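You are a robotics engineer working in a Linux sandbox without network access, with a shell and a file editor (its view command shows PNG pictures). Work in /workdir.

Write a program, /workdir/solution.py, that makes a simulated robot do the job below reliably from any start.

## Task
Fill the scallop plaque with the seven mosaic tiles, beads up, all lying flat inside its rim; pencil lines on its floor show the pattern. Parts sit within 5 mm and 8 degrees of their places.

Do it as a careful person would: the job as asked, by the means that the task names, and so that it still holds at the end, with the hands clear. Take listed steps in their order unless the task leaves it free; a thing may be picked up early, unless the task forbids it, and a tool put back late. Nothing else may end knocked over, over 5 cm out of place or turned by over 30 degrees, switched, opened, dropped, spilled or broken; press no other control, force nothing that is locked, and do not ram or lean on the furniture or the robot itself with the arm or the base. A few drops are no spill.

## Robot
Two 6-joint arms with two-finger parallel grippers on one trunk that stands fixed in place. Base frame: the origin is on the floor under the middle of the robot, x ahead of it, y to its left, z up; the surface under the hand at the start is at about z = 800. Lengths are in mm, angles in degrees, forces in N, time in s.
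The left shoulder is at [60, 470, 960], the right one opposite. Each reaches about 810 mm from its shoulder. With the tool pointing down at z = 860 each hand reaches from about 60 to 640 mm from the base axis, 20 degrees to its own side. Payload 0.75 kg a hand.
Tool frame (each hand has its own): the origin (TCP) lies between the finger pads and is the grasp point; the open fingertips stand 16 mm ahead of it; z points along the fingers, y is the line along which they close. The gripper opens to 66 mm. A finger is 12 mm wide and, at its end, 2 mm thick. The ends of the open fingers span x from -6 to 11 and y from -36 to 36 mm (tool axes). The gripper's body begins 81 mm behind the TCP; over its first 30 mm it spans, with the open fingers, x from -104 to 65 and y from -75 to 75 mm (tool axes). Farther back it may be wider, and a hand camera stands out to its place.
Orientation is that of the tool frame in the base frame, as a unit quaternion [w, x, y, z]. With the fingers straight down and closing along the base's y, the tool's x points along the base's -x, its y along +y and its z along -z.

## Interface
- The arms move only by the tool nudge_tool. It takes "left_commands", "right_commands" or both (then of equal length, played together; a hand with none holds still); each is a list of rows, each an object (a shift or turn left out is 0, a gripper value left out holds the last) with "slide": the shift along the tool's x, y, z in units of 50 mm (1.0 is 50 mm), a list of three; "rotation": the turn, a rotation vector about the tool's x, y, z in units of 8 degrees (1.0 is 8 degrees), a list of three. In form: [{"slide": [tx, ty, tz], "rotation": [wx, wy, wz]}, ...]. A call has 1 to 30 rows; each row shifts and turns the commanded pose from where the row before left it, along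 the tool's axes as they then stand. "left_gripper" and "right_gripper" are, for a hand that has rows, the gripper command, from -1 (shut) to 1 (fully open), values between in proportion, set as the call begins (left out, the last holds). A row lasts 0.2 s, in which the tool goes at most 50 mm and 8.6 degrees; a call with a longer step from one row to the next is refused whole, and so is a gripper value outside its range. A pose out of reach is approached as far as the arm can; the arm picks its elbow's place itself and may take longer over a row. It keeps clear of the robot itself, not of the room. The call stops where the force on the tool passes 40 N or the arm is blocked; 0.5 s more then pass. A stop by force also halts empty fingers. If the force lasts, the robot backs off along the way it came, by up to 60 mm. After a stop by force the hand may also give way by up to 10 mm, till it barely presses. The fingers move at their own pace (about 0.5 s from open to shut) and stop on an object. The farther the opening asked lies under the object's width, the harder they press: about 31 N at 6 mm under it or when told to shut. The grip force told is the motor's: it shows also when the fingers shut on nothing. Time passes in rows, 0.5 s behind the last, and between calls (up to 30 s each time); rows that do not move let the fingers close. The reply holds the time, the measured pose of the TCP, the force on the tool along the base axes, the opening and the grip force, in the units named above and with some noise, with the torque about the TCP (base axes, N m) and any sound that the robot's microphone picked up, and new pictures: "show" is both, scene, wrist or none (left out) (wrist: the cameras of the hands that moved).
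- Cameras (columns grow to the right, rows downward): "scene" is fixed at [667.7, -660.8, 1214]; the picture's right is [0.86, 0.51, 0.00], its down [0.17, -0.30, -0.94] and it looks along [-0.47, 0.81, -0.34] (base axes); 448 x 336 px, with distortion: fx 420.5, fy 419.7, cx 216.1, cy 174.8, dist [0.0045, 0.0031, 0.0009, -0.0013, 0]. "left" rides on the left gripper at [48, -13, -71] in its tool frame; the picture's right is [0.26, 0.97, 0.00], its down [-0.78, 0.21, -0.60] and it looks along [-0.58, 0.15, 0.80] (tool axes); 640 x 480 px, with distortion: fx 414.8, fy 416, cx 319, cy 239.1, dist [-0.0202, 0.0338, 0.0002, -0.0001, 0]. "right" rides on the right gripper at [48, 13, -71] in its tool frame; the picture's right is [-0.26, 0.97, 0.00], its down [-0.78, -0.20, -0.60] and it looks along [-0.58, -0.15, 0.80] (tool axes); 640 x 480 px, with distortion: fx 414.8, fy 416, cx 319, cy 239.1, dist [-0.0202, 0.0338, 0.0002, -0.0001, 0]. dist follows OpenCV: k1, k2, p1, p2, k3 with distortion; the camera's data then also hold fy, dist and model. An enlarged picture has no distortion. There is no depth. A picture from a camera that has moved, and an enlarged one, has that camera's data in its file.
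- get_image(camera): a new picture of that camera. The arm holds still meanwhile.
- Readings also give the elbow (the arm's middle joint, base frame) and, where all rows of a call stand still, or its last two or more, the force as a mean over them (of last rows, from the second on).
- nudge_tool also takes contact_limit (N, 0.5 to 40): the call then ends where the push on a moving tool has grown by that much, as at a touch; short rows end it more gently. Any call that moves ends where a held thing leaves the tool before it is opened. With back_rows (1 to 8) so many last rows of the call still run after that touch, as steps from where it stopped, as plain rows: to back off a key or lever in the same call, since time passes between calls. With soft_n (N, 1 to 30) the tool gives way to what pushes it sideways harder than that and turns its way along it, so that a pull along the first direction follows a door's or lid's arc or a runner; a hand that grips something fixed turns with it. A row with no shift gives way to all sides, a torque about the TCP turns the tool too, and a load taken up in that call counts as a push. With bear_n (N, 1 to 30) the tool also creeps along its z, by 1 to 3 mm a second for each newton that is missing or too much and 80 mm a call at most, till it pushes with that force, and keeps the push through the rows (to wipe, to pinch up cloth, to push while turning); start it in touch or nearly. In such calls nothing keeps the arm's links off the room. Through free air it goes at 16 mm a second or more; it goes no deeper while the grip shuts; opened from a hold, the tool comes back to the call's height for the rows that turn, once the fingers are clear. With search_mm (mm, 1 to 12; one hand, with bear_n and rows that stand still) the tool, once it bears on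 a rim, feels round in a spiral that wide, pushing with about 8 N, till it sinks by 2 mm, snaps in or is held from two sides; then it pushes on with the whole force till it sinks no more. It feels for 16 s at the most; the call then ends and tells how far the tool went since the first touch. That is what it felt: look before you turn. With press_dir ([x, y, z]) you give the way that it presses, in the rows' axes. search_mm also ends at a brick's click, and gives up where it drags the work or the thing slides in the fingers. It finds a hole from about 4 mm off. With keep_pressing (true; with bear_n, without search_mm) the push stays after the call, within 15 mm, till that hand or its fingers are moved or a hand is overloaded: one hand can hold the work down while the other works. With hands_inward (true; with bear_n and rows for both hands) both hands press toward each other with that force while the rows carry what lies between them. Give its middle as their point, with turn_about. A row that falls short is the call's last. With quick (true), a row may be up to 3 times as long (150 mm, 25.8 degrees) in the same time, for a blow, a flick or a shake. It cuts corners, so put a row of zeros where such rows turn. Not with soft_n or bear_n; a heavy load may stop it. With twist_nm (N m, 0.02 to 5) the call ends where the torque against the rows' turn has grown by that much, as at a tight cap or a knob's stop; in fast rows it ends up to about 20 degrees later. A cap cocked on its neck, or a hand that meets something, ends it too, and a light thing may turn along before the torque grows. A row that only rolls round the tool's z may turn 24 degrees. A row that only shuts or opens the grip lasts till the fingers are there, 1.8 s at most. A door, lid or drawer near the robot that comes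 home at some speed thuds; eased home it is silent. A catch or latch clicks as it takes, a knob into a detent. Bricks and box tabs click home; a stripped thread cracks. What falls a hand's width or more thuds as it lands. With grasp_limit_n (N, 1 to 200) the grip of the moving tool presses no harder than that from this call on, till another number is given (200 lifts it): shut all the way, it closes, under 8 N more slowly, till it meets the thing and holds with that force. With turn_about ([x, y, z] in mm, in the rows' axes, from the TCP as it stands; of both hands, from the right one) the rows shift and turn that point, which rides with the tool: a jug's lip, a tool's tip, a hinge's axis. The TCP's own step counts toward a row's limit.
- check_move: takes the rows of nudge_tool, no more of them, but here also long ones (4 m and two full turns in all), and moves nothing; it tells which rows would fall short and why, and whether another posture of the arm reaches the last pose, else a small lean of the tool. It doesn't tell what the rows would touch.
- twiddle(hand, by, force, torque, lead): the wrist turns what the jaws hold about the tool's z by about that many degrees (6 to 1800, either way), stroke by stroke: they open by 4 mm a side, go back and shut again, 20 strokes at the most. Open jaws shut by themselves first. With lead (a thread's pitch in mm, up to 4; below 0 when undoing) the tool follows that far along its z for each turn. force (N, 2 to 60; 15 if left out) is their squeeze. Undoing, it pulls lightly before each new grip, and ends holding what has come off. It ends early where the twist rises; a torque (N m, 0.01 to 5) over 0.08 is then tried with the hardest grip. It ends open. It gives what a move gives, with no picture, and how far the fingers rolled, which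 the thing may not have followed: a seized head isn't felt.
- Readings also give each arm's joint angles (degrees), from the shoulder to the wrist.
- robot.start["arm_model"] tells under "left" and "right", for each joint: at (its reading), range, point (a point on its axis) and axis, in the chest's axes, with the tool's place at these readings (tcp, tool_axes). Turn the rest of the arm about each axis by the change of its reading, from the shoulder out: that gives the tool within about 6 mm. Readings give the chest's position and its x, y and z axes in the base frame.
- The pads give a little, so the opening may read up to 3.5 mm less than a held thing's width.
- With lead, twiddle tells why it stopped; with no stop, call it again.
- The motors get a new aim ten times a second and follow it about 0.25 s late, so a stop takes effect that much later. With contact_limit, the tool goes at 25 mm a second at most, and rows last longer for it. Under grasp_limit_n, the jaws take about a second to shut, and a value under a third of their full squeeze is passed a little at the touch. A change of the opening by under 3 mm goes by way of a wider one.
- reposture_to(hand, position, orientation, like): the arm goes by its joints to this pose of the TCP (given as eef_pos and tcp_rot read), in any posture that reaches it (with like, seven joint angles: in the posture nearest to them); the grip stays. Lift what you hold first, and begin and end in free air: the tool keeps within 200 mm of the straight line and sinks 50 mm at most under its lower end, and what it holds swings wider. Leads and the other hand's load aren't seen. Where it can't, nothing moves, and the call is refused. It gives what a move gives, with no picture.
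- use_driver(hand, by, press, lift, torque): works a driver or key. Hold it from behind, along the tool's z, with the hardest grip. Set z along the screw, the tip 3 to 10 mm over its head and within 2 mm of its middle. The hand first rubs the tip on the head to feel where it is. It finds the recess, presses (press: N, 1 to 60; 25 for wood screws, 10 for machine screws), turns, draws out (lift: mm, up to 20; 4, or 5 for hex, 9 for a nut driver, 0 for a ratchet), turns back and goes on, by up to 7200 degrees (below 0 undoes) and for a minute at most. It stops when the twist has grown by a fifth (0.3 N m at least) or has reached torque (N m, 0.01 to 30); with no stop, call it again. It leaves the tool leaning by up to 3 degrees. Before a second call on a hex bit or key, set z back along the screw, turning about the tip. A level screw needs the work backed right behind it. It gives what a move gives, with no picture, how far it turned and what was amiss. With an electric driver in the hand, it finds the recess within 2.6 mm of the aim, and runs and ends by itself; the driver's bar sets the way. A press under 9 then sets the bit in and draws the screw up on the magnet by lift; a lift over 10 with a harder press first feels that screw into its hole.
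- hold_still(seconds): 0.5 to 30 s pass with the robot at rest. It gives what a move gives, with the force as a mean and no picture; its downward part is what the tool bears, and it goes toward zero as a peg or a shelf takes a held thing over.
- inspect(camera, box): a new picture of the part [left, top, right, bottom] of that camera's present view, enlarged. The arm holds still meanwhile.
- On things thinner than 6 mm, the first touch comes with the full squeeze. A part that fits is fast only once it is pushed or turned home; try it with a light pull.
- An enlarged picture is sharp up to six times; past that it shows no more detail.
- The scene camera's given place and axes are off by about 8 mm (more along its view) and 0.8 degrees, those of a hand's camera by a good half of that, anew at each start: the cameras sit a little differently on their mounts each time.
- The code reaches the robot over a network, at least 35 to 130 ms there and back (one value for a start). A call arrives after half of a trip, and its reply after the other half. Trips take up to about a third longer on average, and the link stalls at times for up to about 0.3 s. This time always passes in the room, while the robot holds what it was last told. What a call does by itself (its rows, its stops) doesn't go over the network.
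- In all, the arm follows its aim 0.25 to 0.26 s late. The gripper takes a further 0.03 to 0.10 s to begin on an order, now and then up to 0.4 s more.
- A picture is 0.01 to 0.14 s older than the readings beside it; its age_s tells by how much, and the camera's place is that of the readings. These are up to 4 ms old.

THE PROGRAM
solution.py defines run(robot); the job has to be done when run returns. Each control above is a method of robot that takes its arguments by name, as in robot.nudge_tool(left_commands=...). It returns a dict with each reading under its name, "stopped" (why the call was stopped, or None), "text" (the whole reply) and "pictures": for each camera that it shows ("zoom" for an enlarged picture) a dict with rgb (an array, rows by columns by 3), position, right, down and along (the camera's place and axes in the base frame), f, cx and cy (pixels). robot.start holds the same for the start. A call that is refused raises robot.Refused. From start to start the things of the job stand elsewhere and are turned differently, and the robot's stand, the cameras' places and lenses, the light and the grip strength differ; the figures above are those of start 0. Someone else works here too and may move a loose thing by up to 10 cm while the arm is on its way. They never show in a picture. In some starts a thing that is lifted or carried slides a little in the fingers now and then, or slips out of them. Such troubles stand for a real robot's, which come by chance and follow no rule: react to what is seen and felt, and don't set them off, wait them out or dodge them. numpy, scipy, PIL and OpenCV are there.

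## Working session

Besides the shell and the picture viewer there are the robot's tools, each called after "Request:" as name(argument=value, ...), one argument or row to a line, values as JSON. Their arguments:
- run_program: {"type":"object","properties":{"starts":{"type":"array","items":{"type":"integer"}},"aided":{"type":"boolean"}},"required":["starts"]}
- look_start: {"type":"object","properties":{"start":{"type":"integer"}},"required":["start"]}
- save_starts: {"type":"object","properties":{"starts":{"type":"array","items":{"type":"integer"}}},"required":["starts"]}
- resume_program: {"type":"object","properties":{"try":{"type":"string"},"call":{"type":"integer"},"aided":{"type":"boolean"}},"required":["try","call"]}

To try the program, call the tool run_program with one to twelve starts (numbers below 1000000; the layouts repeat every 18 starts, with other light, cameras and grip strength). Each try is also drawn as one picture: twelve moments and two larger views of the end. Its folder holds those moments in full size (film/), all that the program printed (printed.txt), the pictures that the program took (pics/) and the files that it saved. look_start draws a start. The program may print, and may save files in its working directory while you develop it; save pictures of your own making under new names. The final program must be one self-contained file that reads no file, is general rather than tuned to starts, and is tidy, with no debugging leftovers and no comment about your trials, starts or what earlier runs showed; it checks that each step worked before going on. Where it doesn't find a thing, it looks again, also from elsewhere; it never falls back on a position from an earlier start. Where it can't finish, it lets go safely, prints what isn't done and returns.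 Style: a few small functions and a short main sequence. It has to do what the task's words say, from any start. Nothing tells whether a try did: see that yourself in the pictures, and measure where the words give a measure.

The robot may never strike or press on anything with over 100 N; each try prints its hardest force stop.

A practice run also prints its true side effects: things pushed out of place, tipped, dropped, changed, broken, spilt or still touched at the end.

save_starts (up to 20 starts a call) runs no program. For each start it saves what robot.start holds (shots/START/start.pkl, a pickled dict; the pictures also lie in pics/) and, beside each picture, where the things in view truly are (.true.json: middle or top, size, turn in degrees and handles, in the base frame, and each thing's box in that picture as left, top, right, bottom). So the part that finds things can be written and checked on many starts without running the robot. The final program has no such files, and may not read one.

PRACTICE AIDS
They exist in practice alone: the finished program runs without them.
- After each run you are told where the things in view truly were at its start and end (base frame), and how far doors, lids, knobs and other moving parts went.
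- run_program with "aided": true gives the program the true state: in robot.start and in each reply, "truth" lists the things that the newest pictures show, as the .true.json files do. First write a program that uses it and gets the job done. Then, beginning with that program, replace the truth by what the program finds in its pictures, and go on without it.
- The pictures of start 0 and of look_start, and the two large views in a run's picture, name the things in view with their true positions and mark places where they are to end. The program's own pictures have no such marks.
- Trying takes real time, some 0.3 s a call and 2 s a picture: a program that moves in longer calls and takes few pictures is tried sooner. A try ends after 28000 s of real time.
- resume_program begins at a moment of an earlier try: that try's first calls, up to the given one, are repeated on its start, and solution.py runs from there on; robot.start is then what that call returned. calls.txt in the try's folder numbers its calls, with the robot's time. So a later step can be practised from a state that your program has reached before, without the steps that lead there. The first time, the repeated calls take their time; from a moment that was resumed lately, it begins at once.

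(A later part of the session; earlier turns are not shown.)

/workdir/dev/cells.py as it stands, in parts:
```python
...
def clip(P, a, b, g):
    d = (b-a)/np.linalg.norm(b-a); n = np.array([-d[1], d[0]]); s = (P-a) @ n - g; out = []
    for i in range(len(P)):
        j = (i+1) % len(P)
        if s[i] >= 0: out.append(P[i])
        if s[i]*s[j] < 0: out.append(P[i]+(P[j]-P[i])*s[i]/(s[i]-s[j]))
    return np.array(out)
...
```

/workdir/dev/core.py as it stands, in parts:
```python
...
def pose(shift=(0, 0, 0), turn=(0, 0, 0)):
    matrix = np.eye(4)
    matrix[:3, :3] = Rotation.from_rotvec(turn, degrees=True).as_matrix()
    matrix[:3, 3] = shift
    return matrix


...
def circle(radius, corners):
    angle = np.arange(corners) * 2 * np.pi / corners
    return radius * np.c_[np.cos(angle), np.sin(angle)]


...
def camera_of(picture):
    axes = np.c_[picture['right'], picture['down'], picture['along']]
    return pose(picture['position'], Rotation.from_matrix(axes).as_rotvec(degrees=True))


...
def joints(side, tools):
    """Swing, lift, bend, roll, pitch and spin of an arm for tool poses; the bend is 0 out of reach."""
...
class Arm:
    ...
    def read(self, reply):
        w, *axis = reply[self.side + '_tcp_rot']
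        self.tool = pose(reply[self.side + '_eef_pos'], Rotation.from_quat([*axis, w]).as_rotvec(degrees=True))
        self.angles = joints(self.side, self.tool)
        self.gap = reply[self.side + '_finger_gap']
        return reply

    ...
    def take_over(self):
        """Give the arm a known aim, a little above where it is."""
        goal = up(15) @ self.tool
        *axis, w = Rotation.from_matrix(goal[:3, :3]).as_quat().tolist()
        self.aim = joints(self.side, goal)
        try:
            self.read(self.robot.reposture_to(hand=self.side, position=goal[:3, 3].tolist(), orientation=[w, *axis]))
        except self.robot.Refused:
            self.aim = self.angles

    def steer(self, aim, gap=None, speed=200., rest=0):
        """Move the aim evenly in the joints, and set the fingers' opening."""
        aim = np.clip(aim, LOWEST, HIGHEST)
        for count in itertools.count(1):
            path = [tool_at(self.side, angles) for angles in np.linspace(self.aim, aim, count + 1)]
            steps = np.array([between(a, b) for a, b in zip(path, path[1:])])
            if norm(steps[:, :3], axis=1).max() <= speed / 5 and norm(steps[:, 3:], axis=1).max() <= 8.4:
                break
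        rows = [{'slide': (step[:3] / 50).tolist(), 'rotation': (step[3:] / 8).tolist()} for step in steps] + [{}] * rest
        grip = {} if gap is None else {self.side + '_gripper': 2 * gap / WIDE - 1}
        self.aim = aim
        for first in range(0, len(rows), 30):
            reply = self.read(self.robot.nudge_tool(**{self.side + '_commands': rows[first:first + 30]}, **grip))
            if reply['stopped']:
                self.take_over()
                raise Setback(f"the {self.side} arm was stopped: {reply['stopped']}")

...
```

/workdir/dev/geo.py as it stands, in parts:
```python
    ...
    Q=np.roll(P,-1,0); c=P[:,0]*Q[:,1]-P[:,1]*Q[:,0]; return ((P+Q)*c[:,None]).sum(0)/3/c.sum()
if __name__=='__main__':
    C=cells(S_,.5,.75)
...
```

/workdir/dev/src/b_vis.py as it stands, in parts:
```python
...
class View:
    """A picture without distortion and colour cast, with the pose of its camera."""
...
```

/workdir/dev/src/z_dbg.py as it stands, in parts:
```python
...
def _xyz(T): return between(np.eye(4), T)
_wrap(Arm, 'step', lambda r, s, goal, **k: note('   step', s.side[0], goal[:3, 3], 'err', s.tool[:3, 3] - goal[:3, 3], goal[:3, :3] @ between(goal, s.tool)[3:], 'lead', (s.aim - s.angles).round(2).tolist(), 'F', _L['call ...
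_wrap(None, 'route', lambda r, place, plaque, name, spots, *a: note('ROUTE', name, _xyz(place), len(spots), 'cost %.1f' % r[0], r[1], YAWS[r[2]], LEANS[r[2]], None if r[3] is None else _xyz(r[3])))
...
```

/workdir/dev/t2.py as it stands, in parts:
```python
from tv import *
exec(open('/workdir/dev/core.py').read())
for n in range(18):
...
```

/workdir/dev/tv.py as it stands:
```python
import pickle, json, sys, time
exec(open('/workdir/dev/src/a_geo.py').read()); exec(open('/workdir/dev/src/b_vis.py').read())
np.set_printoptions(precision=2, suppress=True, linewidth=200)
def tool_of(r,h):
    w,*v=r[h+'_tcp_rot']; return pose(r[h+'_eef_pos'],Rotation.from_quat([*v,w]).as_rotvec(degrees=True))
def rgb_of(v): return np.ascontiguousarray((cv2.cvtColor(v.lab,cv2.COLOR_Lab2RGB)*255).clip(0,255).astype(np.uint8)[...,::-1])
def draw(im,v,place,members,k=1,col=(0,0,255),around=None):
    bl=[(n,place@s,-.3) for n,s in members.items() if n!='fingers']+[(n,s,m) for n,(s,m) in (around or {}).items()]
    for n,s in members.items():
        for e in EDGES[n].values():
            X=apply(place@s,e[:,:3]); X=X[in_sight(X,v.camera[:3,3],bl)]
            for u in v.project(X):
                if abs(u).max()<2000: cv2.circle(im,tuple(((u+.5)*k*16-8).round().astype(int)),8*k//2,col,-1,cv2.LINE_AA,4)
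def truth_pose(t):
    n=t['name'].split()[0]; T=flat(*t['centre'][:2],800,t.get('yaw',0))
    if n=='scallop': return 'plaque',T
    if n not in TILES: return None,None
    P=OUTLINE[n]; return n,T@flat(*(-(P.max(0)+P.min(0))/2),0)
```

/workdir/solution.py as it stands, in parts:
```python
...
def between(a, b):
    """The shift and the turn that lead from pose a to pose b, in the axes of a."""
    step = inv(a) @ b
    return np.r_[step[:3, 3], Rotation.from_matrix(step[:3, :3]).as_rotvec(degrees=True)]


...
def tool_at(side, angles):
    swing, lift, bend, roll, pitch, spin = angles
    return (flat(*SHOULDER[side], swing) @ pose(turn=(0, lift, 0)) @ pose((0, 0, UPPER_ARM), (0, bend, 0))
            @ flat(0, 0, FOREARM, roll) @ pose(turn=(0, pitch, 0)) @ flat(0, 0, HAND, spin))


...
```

```bash
cd /workdir/dev; cat > ov.py <<'E'
from tv import *
def load(run):
    return pickle.load(open(f'/workdir/runs/{run}/log.pkl','rb'))
def view_of(L,tag):
    (pic,white,corr),png=L['views'][tag]; return View({**pic,'rgb':cv2.imdecode(png,1)},white,corr)
def overlay(L,n,k=1,plain=False):
    tag=[t for t in L['views'] if t[0]==n][0]; v=view_of(L,tag); im=cv2.resize(rgb_of(v),None,fx=k,fy=k,interpolation=cv2.INTER_CUBIC); best={}
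    for t,fn,guess,members,slack,reach,around,r in L['fits']:
        key=tuple(members)
        if t==tag and (key not in best or r[1]*r[2]**.5>best[key][0][1]*best[key][0][2]**.5): best[key]=(r,members,around)
    y=0
    for key,(r,members,around) in best.items():
        if not plain: draw(im,v,r[0],members,k,(0,0,255) if 'plaque' in key else (0,255,0),around)
        y+=16; cv2.putText(im,f'{n} {key[0]} {r[1]:.2f} {r[2]}',(4,im.shape[0]-y),0,.5,(0,255,255),1)
    return im
if __name__=='__main__':
    L=load(sys.argv[1]); cols=int(sys.argv[2]); k=2 if 'x2' in sys.argv else 1
    ims=[overlay(L,int(n),k,'plain' in sys.argv) for n in sys.argv[3:] if n.isdigit()]
    if 'top' in sys.argv: ims=[im[:300*k] for im in ims]
    while len(ims)%cols: ims.append(ims[0]*0)
    cv2.imwrite('v.png',np.vstack([np.hstack(ims[i:i+cols]) for i in range(0,len(ims),cols)]))
E
python3 ov.py 010_start0 3 16 18 22 26 29 50; grep -v '   step' ../runs/010_start9/trace.txt | grep -v ' hold' | cut -c1-170 | head -90
```

```text
[0 0]  locate plaque [298.8 139.4 802.1  -3.6   1.8 -79.1] 0.93
[0 0]  locate orange [443.8 237.4 791.6  -1.7   3.   10.3] 0.82
[0 0]  locate green [324.  387.4 791.8   1.5   2.8  75.4] 0.85
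[0 0]  locate yellow [411.7 -61.6 795.2   0.2  -0.6 125.2] 0.86
[0 0]  locate teal [ 348.7 -157.1  796.6    0.5   -0.4  102.9] 0.82
[5 12]  locate blue [455.  106.5 795.8  -0.7   2.4 100.4] 0.87
[5 12]  locate pink [ 224.2  324.7  803.6   -3.9   -0.  -120. ] 0.81
[14 28]  locate purple [267.2 -11.6 792.1   0.1   0.3  66.8] 0.85
[16 30] ROUTE yellow [411.7 -61.6 800.    0.    0.  125.2] 46 cost 8.9 right 345 -9 [390.  10. 800.   0.   0.  60.]
[18 33]  locate yellow [409.9 -62.  797.5  -0.7  -0.8 125.3] 0.87
[20 34]  locate yellow [409.8 -62.6 800.8  -1.4   0.2 125.2] 0.77
[26 39]  locate yellow [409.7 -62.8 801.1  -1.1   0.6 125. ] 0.72
[46 59] ROUTE yellow [390.3  11.2 801.8   0.1  -0.3  60.1] 46 cost 3.8 left 300 0 None
[49 68]  locate yellow [384.8  12.7 798.2   0.7   2.7  60.7] 0.86
[52 71]  locate yellow [389.2  13.6 801.6   1.    3.6  61.1] 0.73
[58 75]  locate yellow [388.7  15.3 802.5   0.8   3.6  61.4] 0.70
[62 78]  locate yellow [389.8  15.5 802.5   0.9   3.6  61.6] 0.68
[66 80]  locate yellow [388.1  20.3 802.4   0.5   3.1  61.4] 0.83
[70 84] ENTRY yellow [ 0.   3.5 -0. ] clear 2.98
[74 90]  track yellow [  4.6 -14.2  53.2   2.6   0.6  -2.2] clear -14.3 plaque [310.6 150.7 798.5  -2.    1.9 -77.1] 0.22 277
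[77 93]  track yellow [-1.3  0.8 28.3 -0.1  0.4 -0.2] clear 0.3 plaque [312.5 149.6 799.8  -2.2   1.8 -77. ] 0.92 257
[79 94]  track yellow [ 0.4  2.2 14.3 -0.4 -0.1  0.1] clear 1.9 plaque [313.4 149.4 799.9  -2.2   1.8 -76.9] 0.89 215
[83 97]  track yellow [-1.8  2.4  7.6 -0.3  0.2  0.3] clear 0.8 plaque [314.  149.7 799.9  -2.2   1.7 -76.9] 0.86 208
[87 99]  track yellow [-0.1  3.2  8.2 -0.3  0.3 -0.2] clear 2.7 plaque [313.6 149.5 800.   -2.1   1.7 -76.9] 0.89 200
[89 100]  track yellow [ 5.3  5.3  4.3  0.2 -1.  -0.2] clear -0.0 plaque [313.8 149.8 799.9  -2.1   1.7 -76.8] 0.87 240
[93 103]  track yellow [-3.5  1.5 11.9 -0.1  1.1  0.2] clear -1.1 plaque [313.3 150.1 799.7  -2.1   1.7 -77. ] 0.88 214
[97 105]  track yellow [ 3.1  3.2 11.7  0.  -0.8 -0.2] clear 0.3 plaque [313.4 149.8 800.   -2.1   1.7 -77. ] 0.87 241
[101 108]  track yellow [-0.9  2.9 10.8 -0.2 -0.   0.4] clear 1.8 plaque [313.4 149.8 800.   -2.1   1.7 -77. ] 0.89 211
[105 110]  track yellow [ 0.3  3.8  7.7 -0.2 -0.1 -0. ] clear 3.0 plaque [313.6 150.  800.1  -2.1   1.7 -77. ] 0.89 204
[107 112]  track yellow [ 2.1  4.2  4.7 -0.2 -0.4  0.1] clear 1.8 plaque [313.8 150.  799.9  -2.    1.7 -77. ] 0.87 245
[111 114]  track yellow [-1.   3.6 15.4  0.4  0.3  0.1] clear 2.3 plaque [313.1 149.9 799.7  -2.1   1.7 -77. ] 0.88 223
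[115 116]  track yellow [ 2.5  2.4 12.1 -0.3 -0.6 -0. ] clear 0.3 plaque [313.2 150.  799.8  -2.1   1.7 -77. ] 0.89 216
[119 119]  track yellow [-1.1  2.7  7.8 -0.5  0.1  0.5] clear 1.4 plaque [313.5 150.1 800.1  -2.1   1.7 -77. ] 0.88 203
[123 121]  track yellow [-1.6  2.1  8.   0.2  0.6 -0.2] clear 0.9 plaque [313.5 150.3 799.7  -2.    1.7 -77. ] 0.88 197
[125 122]  track yellow [ 4.9  3.2  4.9  0.3 -0.8 -0.5] clear -1.2 plaque [313.6 150.1 799.6  -2.    1.7 -77. ] 0.87 229
[129 125]  track yellow [-2.   3.3 13.9 -0.1  0.6  0.5] clear 1.1 plaque [313.  149.8 800.1  -2.    1.7 -77. ] 0.87 227
[133 128]  track yellow [ 1.8  2.6 11.8  0.1 -0.6 -0. ] clear 1.0 plaque [313.3 150.1 799.9  -2.    1.7 -77. ] 0.89 215
[137 130]  track yellow [-2.2  2.8  8.1 -0.5  0.2  0.5] clear 0.6 plaque [313.7 150.  800.   -2.1   1.7 -77. ] 0.88 205
[141 133]  track yellow [ 0.5  2.9  8.7 -0.1  0.3 -0.1] clear 2.2 plaque [313.4 150.  799.9  -2.    1.7 -77. ] 0.89 205
[143 134]  track yellow [ 5.   4.2  3.5  0.2 -0.8 -0.1] clear -0.4 plaque [313.5 150.2 799.8  -2.    1.7 -76.9] 0.85 250
[147 136]  track yellow [-3.3  2.4 12.1  0.1  1.1  0.5] clear -0.5 plaque [313.2 150.1 800.   -2.    1.7 -77.2] 0.89 221
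[151 139]  track yellow [ 2.6  4.2 11.4  0.1 -0.8  0.3] clear 1.4 plaque [313.2 150.1 800.1  -2.1   1.7 -77.2] 0.88 227
[155 141]  track yellow [-0.7  2.  11.1 -0.2  0.1 -0.2] clear 1.5 plaque [313.  150.1 799.8  -2.    1.7 -77.2] 0.88 217
[159 144]  track yellow [-0.8  2.2  7.7 -0.4  0.2  0. ] clear 1.6 plaque [313.5 150.2 799.9  -2.    1.7 -77.1] 0.87 204
[161 145]  track yellow [ 1.5  4.1  1.5 -0.2 -0.4  0.3] clear 2.3 plaque [313.6 150.4 800.   -2.    1.7 -77.1] 0.88 224
[161 145] SNUG yellow [ 0.2 -0.8  0. ]
[165 147]  track yellow [ 0.9  0.8 -0.4 -0.2 -0.1 -0.3] clear 0.4 plaque [313.7 150.9 799.9  -2.    1.7 -77.1] 0.86 182
[169 150]  track yellow [ 0.1 -1.1 -0.2 -0.   0.1  0.3] clear -0.4 plaque [313.3 151.1 799.7  -2.    1.8 -77.4] 0.84 187
[176 156]  locate plaque [302.8 146.3 798.6  -3.    1.8 -78.8] 0.86
[176 156] LAID yellow [-1.5  1.2  0.5] 0.1;
[176 156] ROUTE teal [ 348.7 -157.1  800.     0.     0.   102.9] 50 cost 9.0 right 300 -9 [390.  10. 800.   0.   0. 120.]
[180 166]  locate teal [ 345.4 -155.9  800.4    0.     0.   102.9] 0.86
[182 167]  locate teal [ 345.9 -156.7  801.2    0.2    0.2  102.9] 0.87
[187 171]  locate teal [ 345.6 -156.7  801.4    0.4    0.2  102.9] 0.81
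[207 190] ROUTE teal [392.   11.8 801.8  -0.3  -0.8 120.1] 50 cost 4.4 left 120 0 None
[211 200]  locate teal [385.7   9.5 801.    1.4   3.5 119.7] 0.93
[214 202]  locate teal [389.2  11.5 801.2   2.1   3.3 120.1] 0.89
[219 206]  locate teal [390.7  11.  801.4   2.1   3.3 120.1] 0.71
[222 207]  locate teal [391.8   9.3 802.1   2.2   3.  120.2] 0.70
[225 209]  locate teal [392.7   8.1 801.8   1.9   3.3 120.1] 0.79
[229 213] ENTRY teal [ 5.1  7.3 -6.6] clear 1.82
[232 219]  track teal [ 3.7 -4.3 53.3  0.5  0.1 -7.5] clear -5.0 plaque [313.5 146.3 801.9  -3.2   1.2 -77.8] 0.92 262
[235 221]  track teal [ 4.   6.3 28.4 -0.4  0.1 -6.6] clear 1.3 plaque [315.4 146.4 802.7  -3.1   1.3 -77.6] 0.91 237
[239 224]  track teal [ 4.4  5.9 11.6  0.1 -0.1 -6.7] clear 1.3 plaque [316.3 147.1 802.8  -3.1   1.3 -77.5] 0.89 192
[243 226]  track teal [ 3.5  6.1  8.   0.1 -0.1 -6.8] clear 1.0 plaque [316.6 147.  802.8  -3.    1.3 -77.4] 0.90 186
[247 229]  track teal [ 3.8  7.4  8.7 -0.1  0.2 -6.6] clear 0.6 plaque [316.6 147.  802.8  -3.    1.3 -77.4] 0.90 188
[251 231]  track teal [ 5.4  8.2  9.3  0.3 -0.  -6.5] clear 1.8 plaque [316.5 147.1 802.9  -3.    1.3 -77.5] 0.90 194
[253 232]  track teal [ 7.9  8.3  4.7 -0.2 -0.2 -6.7] clear 0.7 plaque [316.9 147.1 802.8  -3.    1.4 -77.5] 0.89 179
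[257 235]  track teal [ 4.3  8.7 15.8  0.5 -0.1 -6.7] clear 0.5 plaque [316.2 146.8 802.8  -3.    1.4 -77.4] 0.90 220
[261 237]  track teal [ 2.7  5.5  8.1 -0.   0.2 -6.9] clear 0.5 plaque [316.7 147.1 802.5  -3.    1.5 -77.4] 0.90 184
[265 240]  track teal [ 4.3  7.9  8.2 -0.   0.3 -6.6] clear 0.9 plaque [316.5 147.2 802.7  -2.9   1.4 -77.4] 0.90 183
[269 242]  track teal [ 5.5  8.6  8.6  0.1  0.1 -6.6] clear 1.7 plaque [316.5 147.  802.9  -3.    1.3 -77.5] 0.90 192
[271 243]  track teal [ 9.   9.6  7.2  0.8 -0.9 -6.6] clear 0.9 plaque [316.6 147.3 802.5  -3.    1.4 -77.5] 0.90 196
[275 246]  track teal [ 1.9  6.3 11.8 -0.5  0.6 -6.6] clear -0.5 plaque [316.4 147.  802.7  -3.    1.4 -77.4] 0.90 197
[279 248]  track teal [ 8.1  9.3 12.7  0.3 -0.5 -6.4] clear 1.2 plaque [316.3 146.9 802.7  -3.    1.3 -77.5] 0.90 217
[283 251]  track teal [ 4.8  6.8  9.1  0.3 -0.4 -6.8] clear 1.7 plaque [316.7 147.3 802.7  -3.    1.3 -77.5] 0.90 188
[285 252]  track teal [ 4.7  7.1  1.6  0.2  0.2 -6.8] clear 1.6 plaque [317.2 147.4 802.5  -3.    1.3 -77.4] 0.90 163
[285 252] SNUG teal [-1. -0.  0.]
[289 255]  track teal [-1.   0.8 -0.4  0.  -0.1 -1. ] clear -0.6 plaque [317.4 148.2 802.5  -2.9   1.3 -77.2] 0.89 160
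[293 257]  track teal [-0.7 -0.3  0.3  0.1 -0.   0.1] clear -0.6 plaque [315.3 149.2 802.4  -2.8   1.3 -76.5] 0.88 143
[300 263]  locate plaque [300.6 140.6 805.4  -3.1   1.6 -78.4] 0.92
[300 263] LAID yellow [-1.   0.7  0.9] 0.1; teal [-0.6 -0.2 -0.1] 0.1;
[300 263] ROUTE blue [455.  106.5 800.    0.    0.  100.5] 58 cost 3.3 left 315 0 None
[302 267]  locate blue [460.  113.7 798.6  -0.5   3.5 100.9] 0.92
[305 269]  locate blue [464.6 114.8 801.5  -0.1   4.1 101.7] 0.89
[311 274]  locate blue [465.3 115.3 802.2   0.1   4.7 102. ] 0.85
[315 278] ENTRY blue [-3.8  5.5  0.7] clear 1.78
[318 284]  track blue [ 4.2 -5.  62.7 -1.8 -7.3 -0.5] clear -5.8 plaque [305.8 148.3 801.6  -2.2   2.  -77.1] 0.24 424
[321 287]  track blue [-3.6  2.7 29.5 -0.8 -1.1  0.6] clear 0.1 plaque [307.3 148.9 802.   -1.7   2.  -77. ] 0.74 321
[325 290]  track blue [-0.8  5.3 14.   0.  -1.3  0.6] clear -0.8 plaque [308.  149.1 802.   -1.7   2.1 -76.9] 0.75 288
```

View /workdir/dev/v.png

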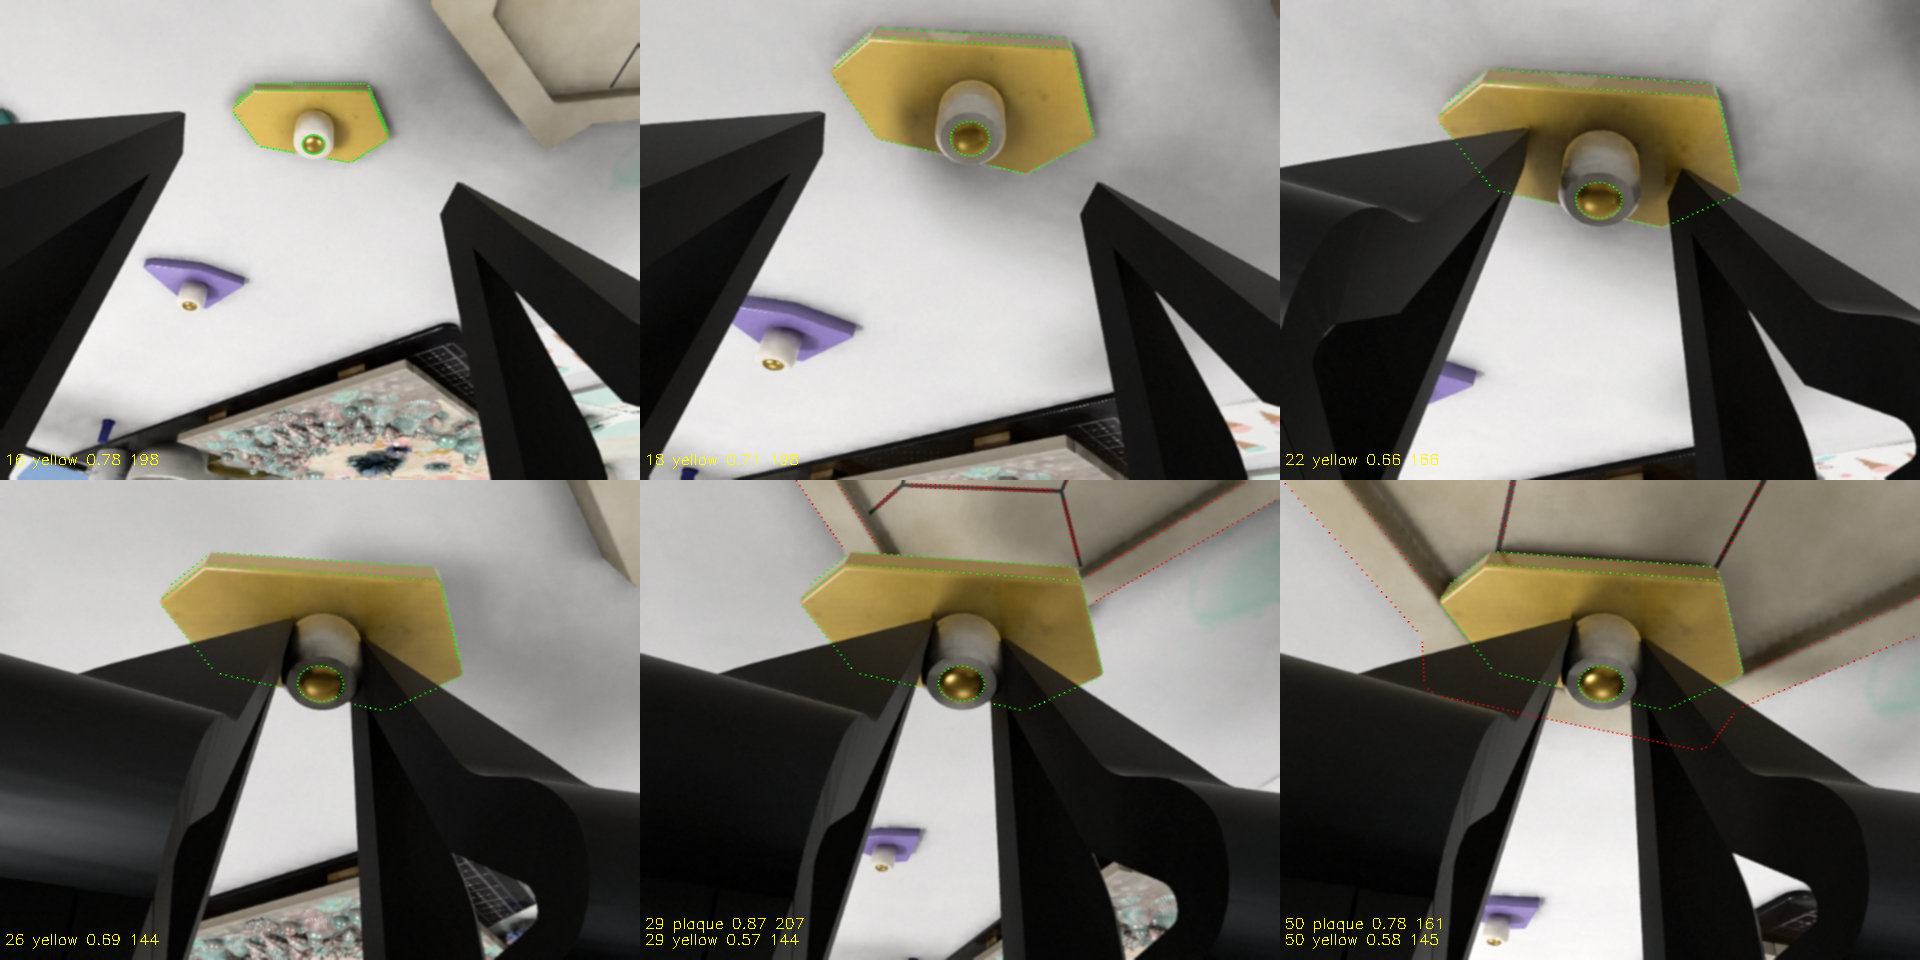

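```bash
cd /workdir/dev; cat > js.py <<'E'
from tv import *
exec(open('/workdir/dev/core.py').read())
def seq(run,side):
    L=pickle.load(open(f'/workdir/runs/{run}/log.pkl','rb')); out=[]; cmd=None
    for i,(name,k,r) in enumerate(L['calls']):
        if name=='reposture_to' and k['hand']==side:
            w,*v=k['orientation']; cmd=pose(k['position'],Rotation.from_quat([*v,w]).as_rotvec(degrees=True))
        elif name=='nudge_tool' and side+'_commands' in k:
            for row in k[side+'_commands']: cmd=cmd@pose(np.array(row.get('slide',(0,0,0)))*50,np.array(row.get('rotation',(0,0,0)))*8)
        else: continue
        out.append((i+1,r['t'],joints(side,cmd),joints(side,tool_of(r,side)),r[side+'_contact_force'],r[side+'_wrist_torque']))
    return [np.array(x) for x in zip(*out)]
if __name__=='__main__':
    rows=[]
    for run,side in [a.split(':') for a in sys.argv[1:]]:
        n,t,A,Q,F,T=seq(run,side); ims=[]
        for j in range(6):
            im=np.full((400,320,3),255,np.uint8); dq=np.diff(Q[:,j]); lead=(A-Q)[1:,j]; sc=60 if j==1 else 90 if j==2 else 180; c=-1.5 if j==1 else 0
            for g in np.arange(-4,4,.5): y=int(200-(g-c)*sc); cv2.line(im,(0,y),(320,y),(0,0,0) if g==0 else (210,210,210))
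            cv2.line(im,(160,0),(160,400),(210,210,210))
            for d,l,q in zip(dq,lead,Q[1:]):
                x=np.arcsinh(d*5)*28; cv2.circle(im,(int(160+np.clip(x,-155,155)),int(200-(l-c)*sc)),2,(int(np.clip(q[2]*2.2,0,255)),0,int(255-np.clip(q[2]*2.2,0,255))),-1)
            cv2.putText(im,f'{run} {side} {j}',(3,15),0,.5,(0,0,0)); ims.append(im)
        rows.append(np.hstack(ims))
    cv2.imwrite('v.png',np.vstack(rows))
E
python3 js.py 010_start0:left 010_start9:left 010_start9:right
```

```text
(no output)
```

View /workdir/dev/v.png

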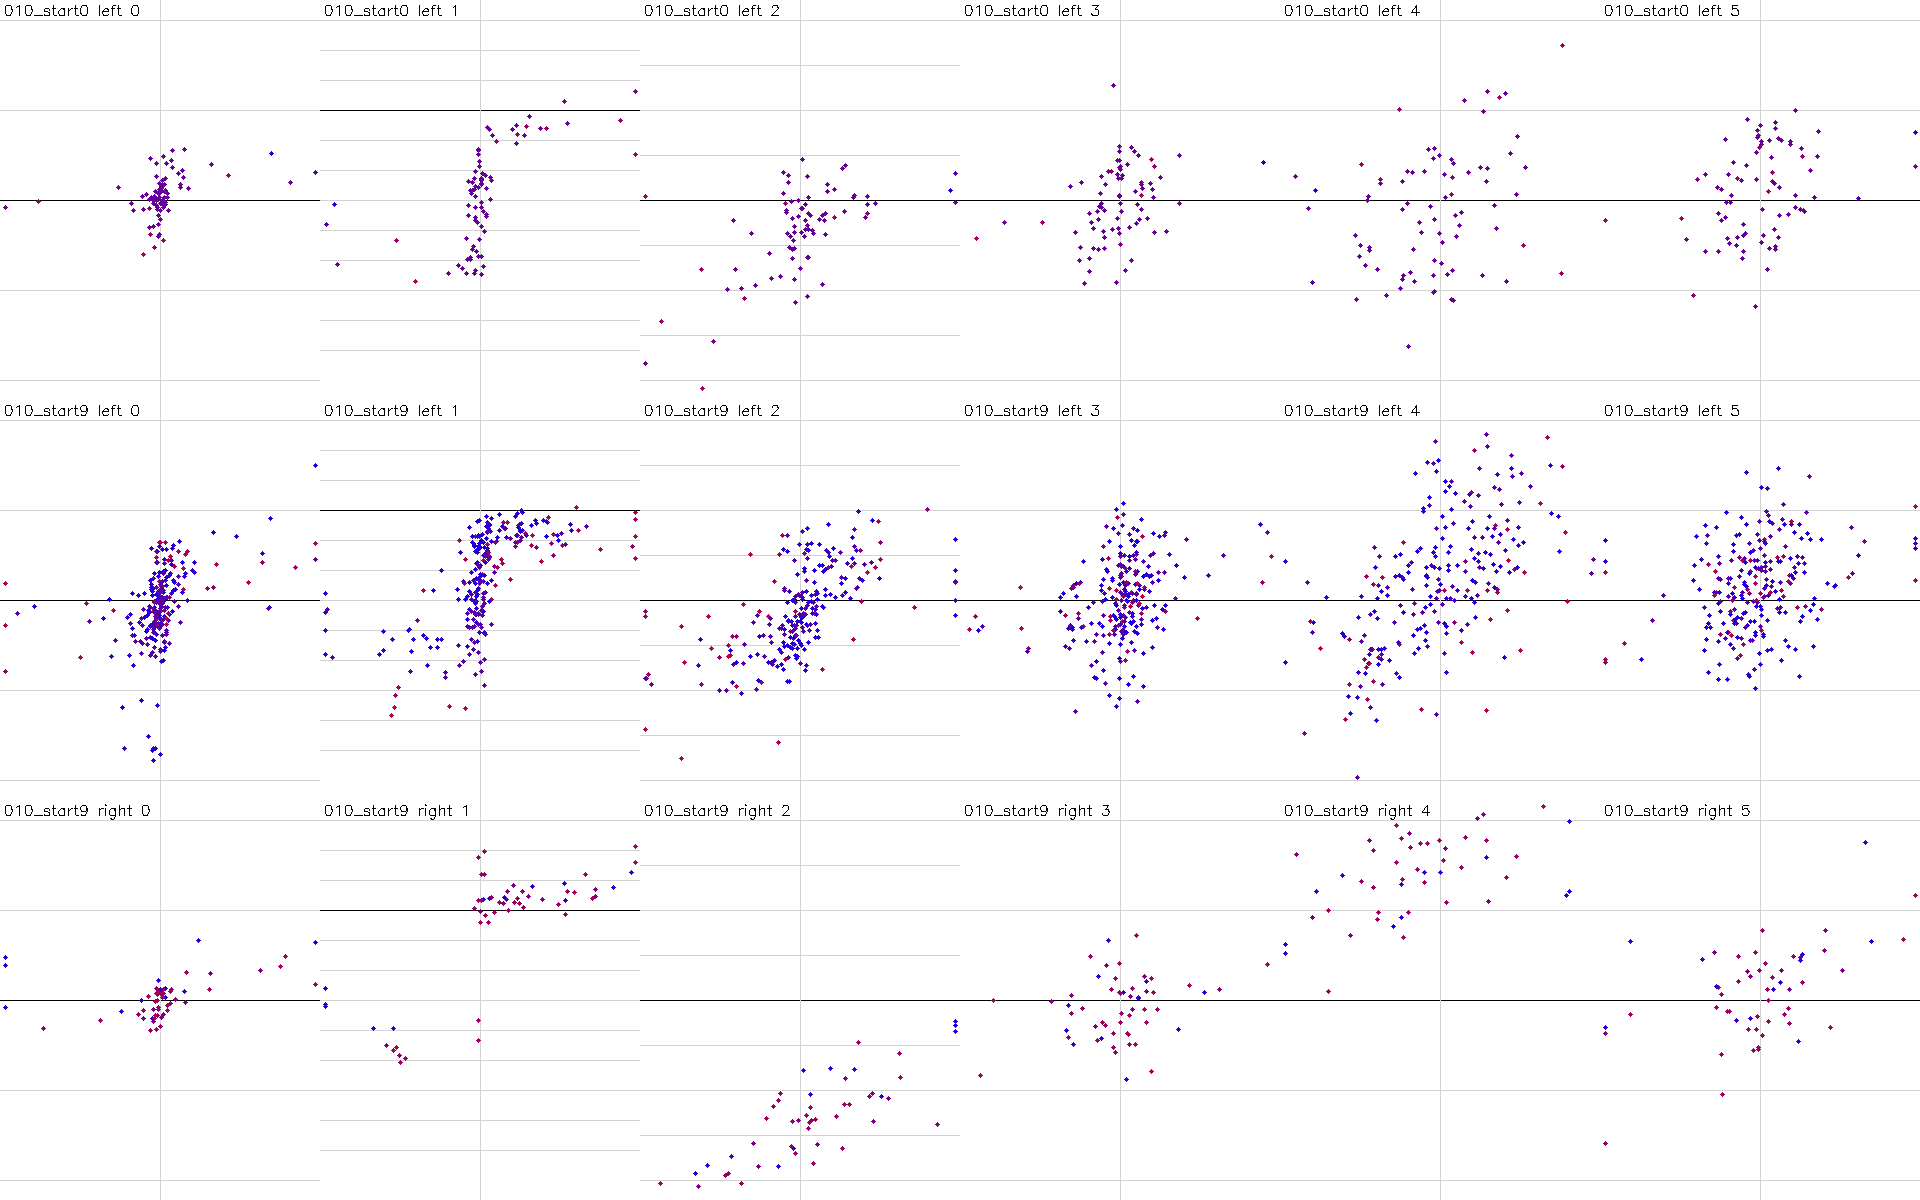

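```bash
cd /workdir/dev; cat > js2.py <<'E'
from js import *
def jac(side,q):
    T=tool_at(side,q); J=[]
    for j in range(6):
        d=np.zeros(6); d[j]=1e-2; b=between(T,tool_at(side,q+d)); J.append(np.r_[T[:3,:3]@b[:3]/1000,np.radians(T[:3,:3]@b[3:])]/np.radians(1e-2))
    return np.array(J).T
if __name__=='__main__':
  for run,side in [a.split(':') for a in sys.argv[1:]]:
    n,t,A,Q,F,T=seq(run,side); tau=np.array([jac(side,q).T@np.r_[f,m] for q,f,m in zip(Q,F,T)]); lead=A-Q
    print(run,side)
    for j in range(6):
        X=np.c_[np.radians(lead[:,j]),np.ones(len(Q))]; c=np.linalg.lstsq(X,tau[:,j],rcond=None)[0]
        print(j,'kp %.1f'%c[0],'off %.2f'%c[1],'res %.3f'%(tau[:,j]-X@c).std(),'tau pct',np.percentile(tau[:,j],[2,10,50,90,98]),'corr %.2f'%np.corrcoef(lead[:,j],tau[:,j])[0,1])
E
python3 js2.py 010_start0:left 010_start9:left 010_start9:right; cat ../runs/007_start0/solution.py | tail -32; head -c 3500 ../runs/007_start0/printed.txt
```

```text
010_start0 left
0 kp -52.7 off 0.04 res 0.314 tau pct [-0.6  -0.36  0.05  0.39  0.74] corr -0.33
1 kp -39.2 off -0.46 res 1.182 tau pct [-1.91 -1.55  0.69  2.02  2.65] corr -0.43
2 kp -179.5 off -0.89 res 1.473 tau pct [-3.21 -2.53  0.05  3.    3.76] corr -0.72
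3 kp -5.5 off 0.02 res 0.139 tau pct [-0.23 -0.15  0.03  0.2   0.29] corr -0.14
4 kp 49.3 off 0.06 res 1.237 tau pct [-2.27 -1.45 -0.2   1.63  2.66] corr 0.22
5 kp 0.1 off 0.00 res 0.030 tau pct [-0.05 -0.04  0.01  0.04  0.05] corr 0.01
010_start9 left
0 kp -83.2 off 0.01 res 0.316 tau pct [-0.65 -0.44  0.02  0.46  1.68] corr -0.72
1 kp -44.5 off -0.84 res 1.615 tau pct [-4.05 -1.95  0.09  2.12  2.86] corr -0.36
2 kp -233.7 off -0.59 res 1.608 tau pct [-6.06 -3.02 -0.02  3.33  4.55] corr -0.78
3 kp -22.5 off 0.02 res 0.162 tau pct [-0.29 -0.18  0.01  0.19  0.67] corr -0.47
4 kp -18.4 off 0.05 res 1.445 tau pct [-2.84 -1.72 -0.07  1.86  3.46] corr -0.08
5 kp -1.1 off 0.00 res 0.032 tau pct [-0.06 -0.04 -0.    0.04  0.07] corr -0.15
010_start9 right
0 kp -57.7 off 0.03 res 0.342 tau pct [-0.7  -0.5   0.06  0.39  0.62] corr -0.31
1 kp -68.3 off -0.74 res 1.835 tau pct [-4.22 -2.6  -0.88  2.61  3.14] corr -0.57
2 kp -75.4 off -1.97 res 1.798 tau pct [-2.95 -2.16 -0.23  3.02  4.43] corr -0.56
3 kp -13.7 off -0.00 res 0.106 tau pct [-0.26 -0.12  0.01  0.16  0.22] corr -0.36
4 kp 56.6 off -0.46 res 1.078 tau pct [-1.79 -0.68  0.    1.95  3.15] corr 0.38
5 kp -1.1 off -0.00 res 0.025 tau pct [-0.05 -0.03  0.    0.03  0.04] corr -0.20
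    return w + R[:,2]*HAND, R
def ik(h, p, R):
    sg = -1 if h == 'left' else 1
    w = p - R[:,2]*HAND - [60, -470*sg, 960.]
    az = np.arctan2(w[1], w[0]); r = np.hypot(w[0], w[1]); d = np.linalg.norm(w)
    c = (d*d-UP*UP-FORE*FORE)/(2*UP*FORE)
    if abs(c) > 1: return None
    b = np.arccos(c); a = np.arctan2(r, w[2]) - np.arctan2(FORE*np.sin(b), UP+FORE*c)
    M = (rz(az) @ ry(a+b)).T @ R
    q5 = np.arctan2(M[1,2], M[0,2]); q6 = np.arccos(np.clip(M[2,2],-1,1)); q7 = np.arctan2(M[2,1], -M[2,0])
    return np.degrees([sg*az, a-OFF, b+OFF, sg*q5, q6, sg*q7])
LO = np.array([-175,-104,14,-175,-105,-175]); HI = np.array([175,70,178,175,126,175])
def feasible(h, p, R, m=3):
    q = ik(h, p, R)
    return q is not None and (q > LO+m).all() and (q < HI-m).all()
def run(robot):
    L, R_ = Arm(robot, 'left'), Arm(robot, 'right')
    T = {t['name'].split()[0]: t for t in robot.start['truth']}
    R_.go([250, -300, 1020], DOWN, 'away')
    c = np.array(T['scallop']['centre'])
    p = c + [0, 0, 60]; R = Rz(-20) @ DOWN
    robot.reposture_to(hand='left', position=list(map(float, p+[0,0,60])), orientation=list(map(float, Rot.from_matrix(R).as_quat()[[3,0,1,2]])))
    L.p, L.R = p+[0,0,60], R
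    L.go(p, R, 'above')
    L.go(p+[0,0,8], R, 'centre')
    r = robot.hold_still(seconds=30); LOG.append(dict(tag='hold', h='left', cmd=(L.p, L.R), r=r))
    p = L.p
    for a in (0.001, 0.02, 0.3):
        for i in range(10): L.go(p+[a*(i%2),0,0], R, 'x%g'%a, still=3)
    for i in range(12): L.go(p+[0.1*i,0,0], R, 'ramp', still=3)
    for i in range(8): L.go(p, Rz(.1*i) @ R, 'yaw', still=3)
    save()
away right t 2.8 cmd [ 250. -300. 1020.] err [3.5 1.3 1.3] rot [ 0.34  0.11 -0.23] F [4.9, 5.5, 1.6] gap 66.1 None
above left t 5.3 cmd [423. 157. 871.] err [ 0.6 -0.1 -0.6] rot [0.42 0.39 0.19] F [2.7, -1.4, 2.8] gap 66.1 None
centre left t 6.2 cmd [423. 157. 879.] err [-1.3  1.5 -9.5] rot [0.86 0.9  0.08] F [-1.9, 3.1, -0.6] gap 66.1 None
x0.001 left t 38.2 cmd [423. 157. 879.] err [-1.6  1.  -9.3] rot [0.86 0.9  0.08] F [0.0, 0.0, -0.4] gap 66.1 None
x0.001 left t 39.7 cmd [423. 157. 879.] err [-1.7  1.  -9.3] rot [0.86 0.9  0.08] F [-0.8, 0.2, 0.5] gap 66.1 None
x0.001 left t 41.1 cmd [423. 157. 879.] err [-1.7  1.  -9.3] rot [0.88 1.01 0.08] F [-0.4, -0.3, 0.4] gap 66.1 None
x0.001 left t 42.5 cmd [423. 157. 879.] err [-1.7  1.  -9.3] rot [0.88 1.01 0.08] F [0.3, 0.2, 0.3] gap 66.1 None
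x0.001 left t 44.0 cmd [423. 157. 879.] err [-1.7  1.  -9.3] rot [0.88 1.01 0.08] F [-0.7, -0.1, -0.2] gap 66.1 None
x0.001 left t 45.4 cmd [423. 157. 879.] err [-1.7  1.  -9.4] rot [0.88 1.01 0.08] F [-0.3, -0.5, -0.2] gap 66.1 None
x0.001 left t 46.8 cmd [423. 157. 879.] err [-1.7  1.  -9.4] rot [0.88 1.01 0.08] F [-0.8, 0.1, 0.4] gap 66.1 None
x0.001 left t 48.3 cmd [423. 157. 879.] err [-1.7  0.9 -9.4] rot [0.88 1.01 0.08] F [-1.2, -0.4, 0.6] gap 66.1 None
x0.001 left t 49.7 cmd [423. 157. 879.] err [-1.8  0.9 -9.4] rot [0.88 1.01 0.08] F [-0.7, 0.4, -0.2] gap 66.1 None
x0.001 left t 51.3 cmd [423. 157. 879.] err [-1.8  0.9 -9.4] rot [0.88 1.01 0.08] F [0.0, 0.0, 0.3] gap 66.1 None
x0.02 left t 52.8 cmd [423. 157. 879.] err [-1.8  0.9 -9.4] rot [0.88 1.01 0.08] F [-0.3, 0.7, -0.1] gap 66.1 None
x0.02 left t 54.2 cmd [423.02 157.   879.  ] err [-1.82  0.9  -9.4 ] rot [0.88 1.01 0.08] F [0.1, 0.6, -0.2] gap 66.1 None
x0.02 left t 55.6 cmd [423. 157. 879.] err [-1.8  0.9 -9.4] rot [0.88 1.01 0.08] F [0.3, 0.2, 0.5] gap 66.1 None
x0.02 left t 57.1 cmd [423.02 157.   879.  ] err [-1.82  0.9  -9.4 ] rot [0.88 1.01 0.08] F [-0.2, 0.8, 0.0] gap 66.1 None
x0.02 left t 58.5 cmd [423. 157. 879.] err [-1.8  0.9 -9.5] rot [0.88 1.01 0.08] F [-0.6, 0.2, 0.8] gap 66.1 None
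x0.02 left t 59.9 cmd [423.02 157.   879.  ] err [-1.82  0.9  -9.5 ] rot [0.88 1.01 0.08] F [0.3, 1.0, 0.9] gap 66.1 None
x0.02 left t 61.4 cmd [423. 157. 879.] err [-1.8  0.9 -9.5] rot [0.88 1.01 0.08] F [-0.1, 0.0, -0.1] gap 66.1 None
x0.02 left t 62.8 cmd [423.02 157.   879.  ] err [-1.82  0.9  -9.5 ] rot [0.88 1.01 0.08] F [0.6, 0.2, -1.0] gap 66.1 None
x0.02 left t 64.3 cmd [423. 157. 879.] err [-1.8  0.9 -9.5] rot [0.88 1.01 0.08] F [-0.2, 0.5, 1.0] gap 66.1 None
x0.02 left t 65.7 cmd [423.02 157.   879.  ] err [-1.82  0.9  -9.5 ] rot [0.88 1.01 0.08] F [0.1, 0.2, -0.1] gap 66.1 None
x0.3 left t 67.1 cmd [423. 157. 879.] err [-1.9  0.9 -9.5] rot [0.88 1.01 0.08] F [-0.8, -0.3, 0.4] gap 66.1 None
x0.3 left t 68.6 cmd [423.3 157.  879. ] err [-2.   0.8 -9.4] rot [0.88 1.01 0.08] F [-5.2, 3.3, -0.9] gap 66.1 None
x0.3 left t 70.0 cmd [423. 157. 879.] err [-1.6  0.8 -9.3] rot [0.78 1.14 0.08] F [-1.3, 0.2, 0.1] gap 66.1 None
x0.3 left t 71.5 cmd [423.3 157.  879. ] err [-1.8  0.9 -9.3] rot [0.78 1.14 0.08] F [-0.2, 0.2, 0.2] gap 66.1 None
x0.3 left t 72.9 cmd [423. 157. 879.] err [-1.6  1.  -9.4] rot [0.88 1.01 0.08] F [3.8, -3.7, 0.4] gap 66.1 None
x0.3 left t 74.3 cmd [423.3 157.  879. ] err [-2.1  1.1 -9.6] rot [0.88 1.01 0.08] F [3.7, -2.6, 0.6] gap 66.1 None
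x0.3 left t 75.8 cmd [423. 157. 879.] err [-1.9  1.3 -9.8] rot [0.88 1.01 0.08] F [3.0, -2.5, 0.8] gap 66.1 None
x0.3 left t 77.
```

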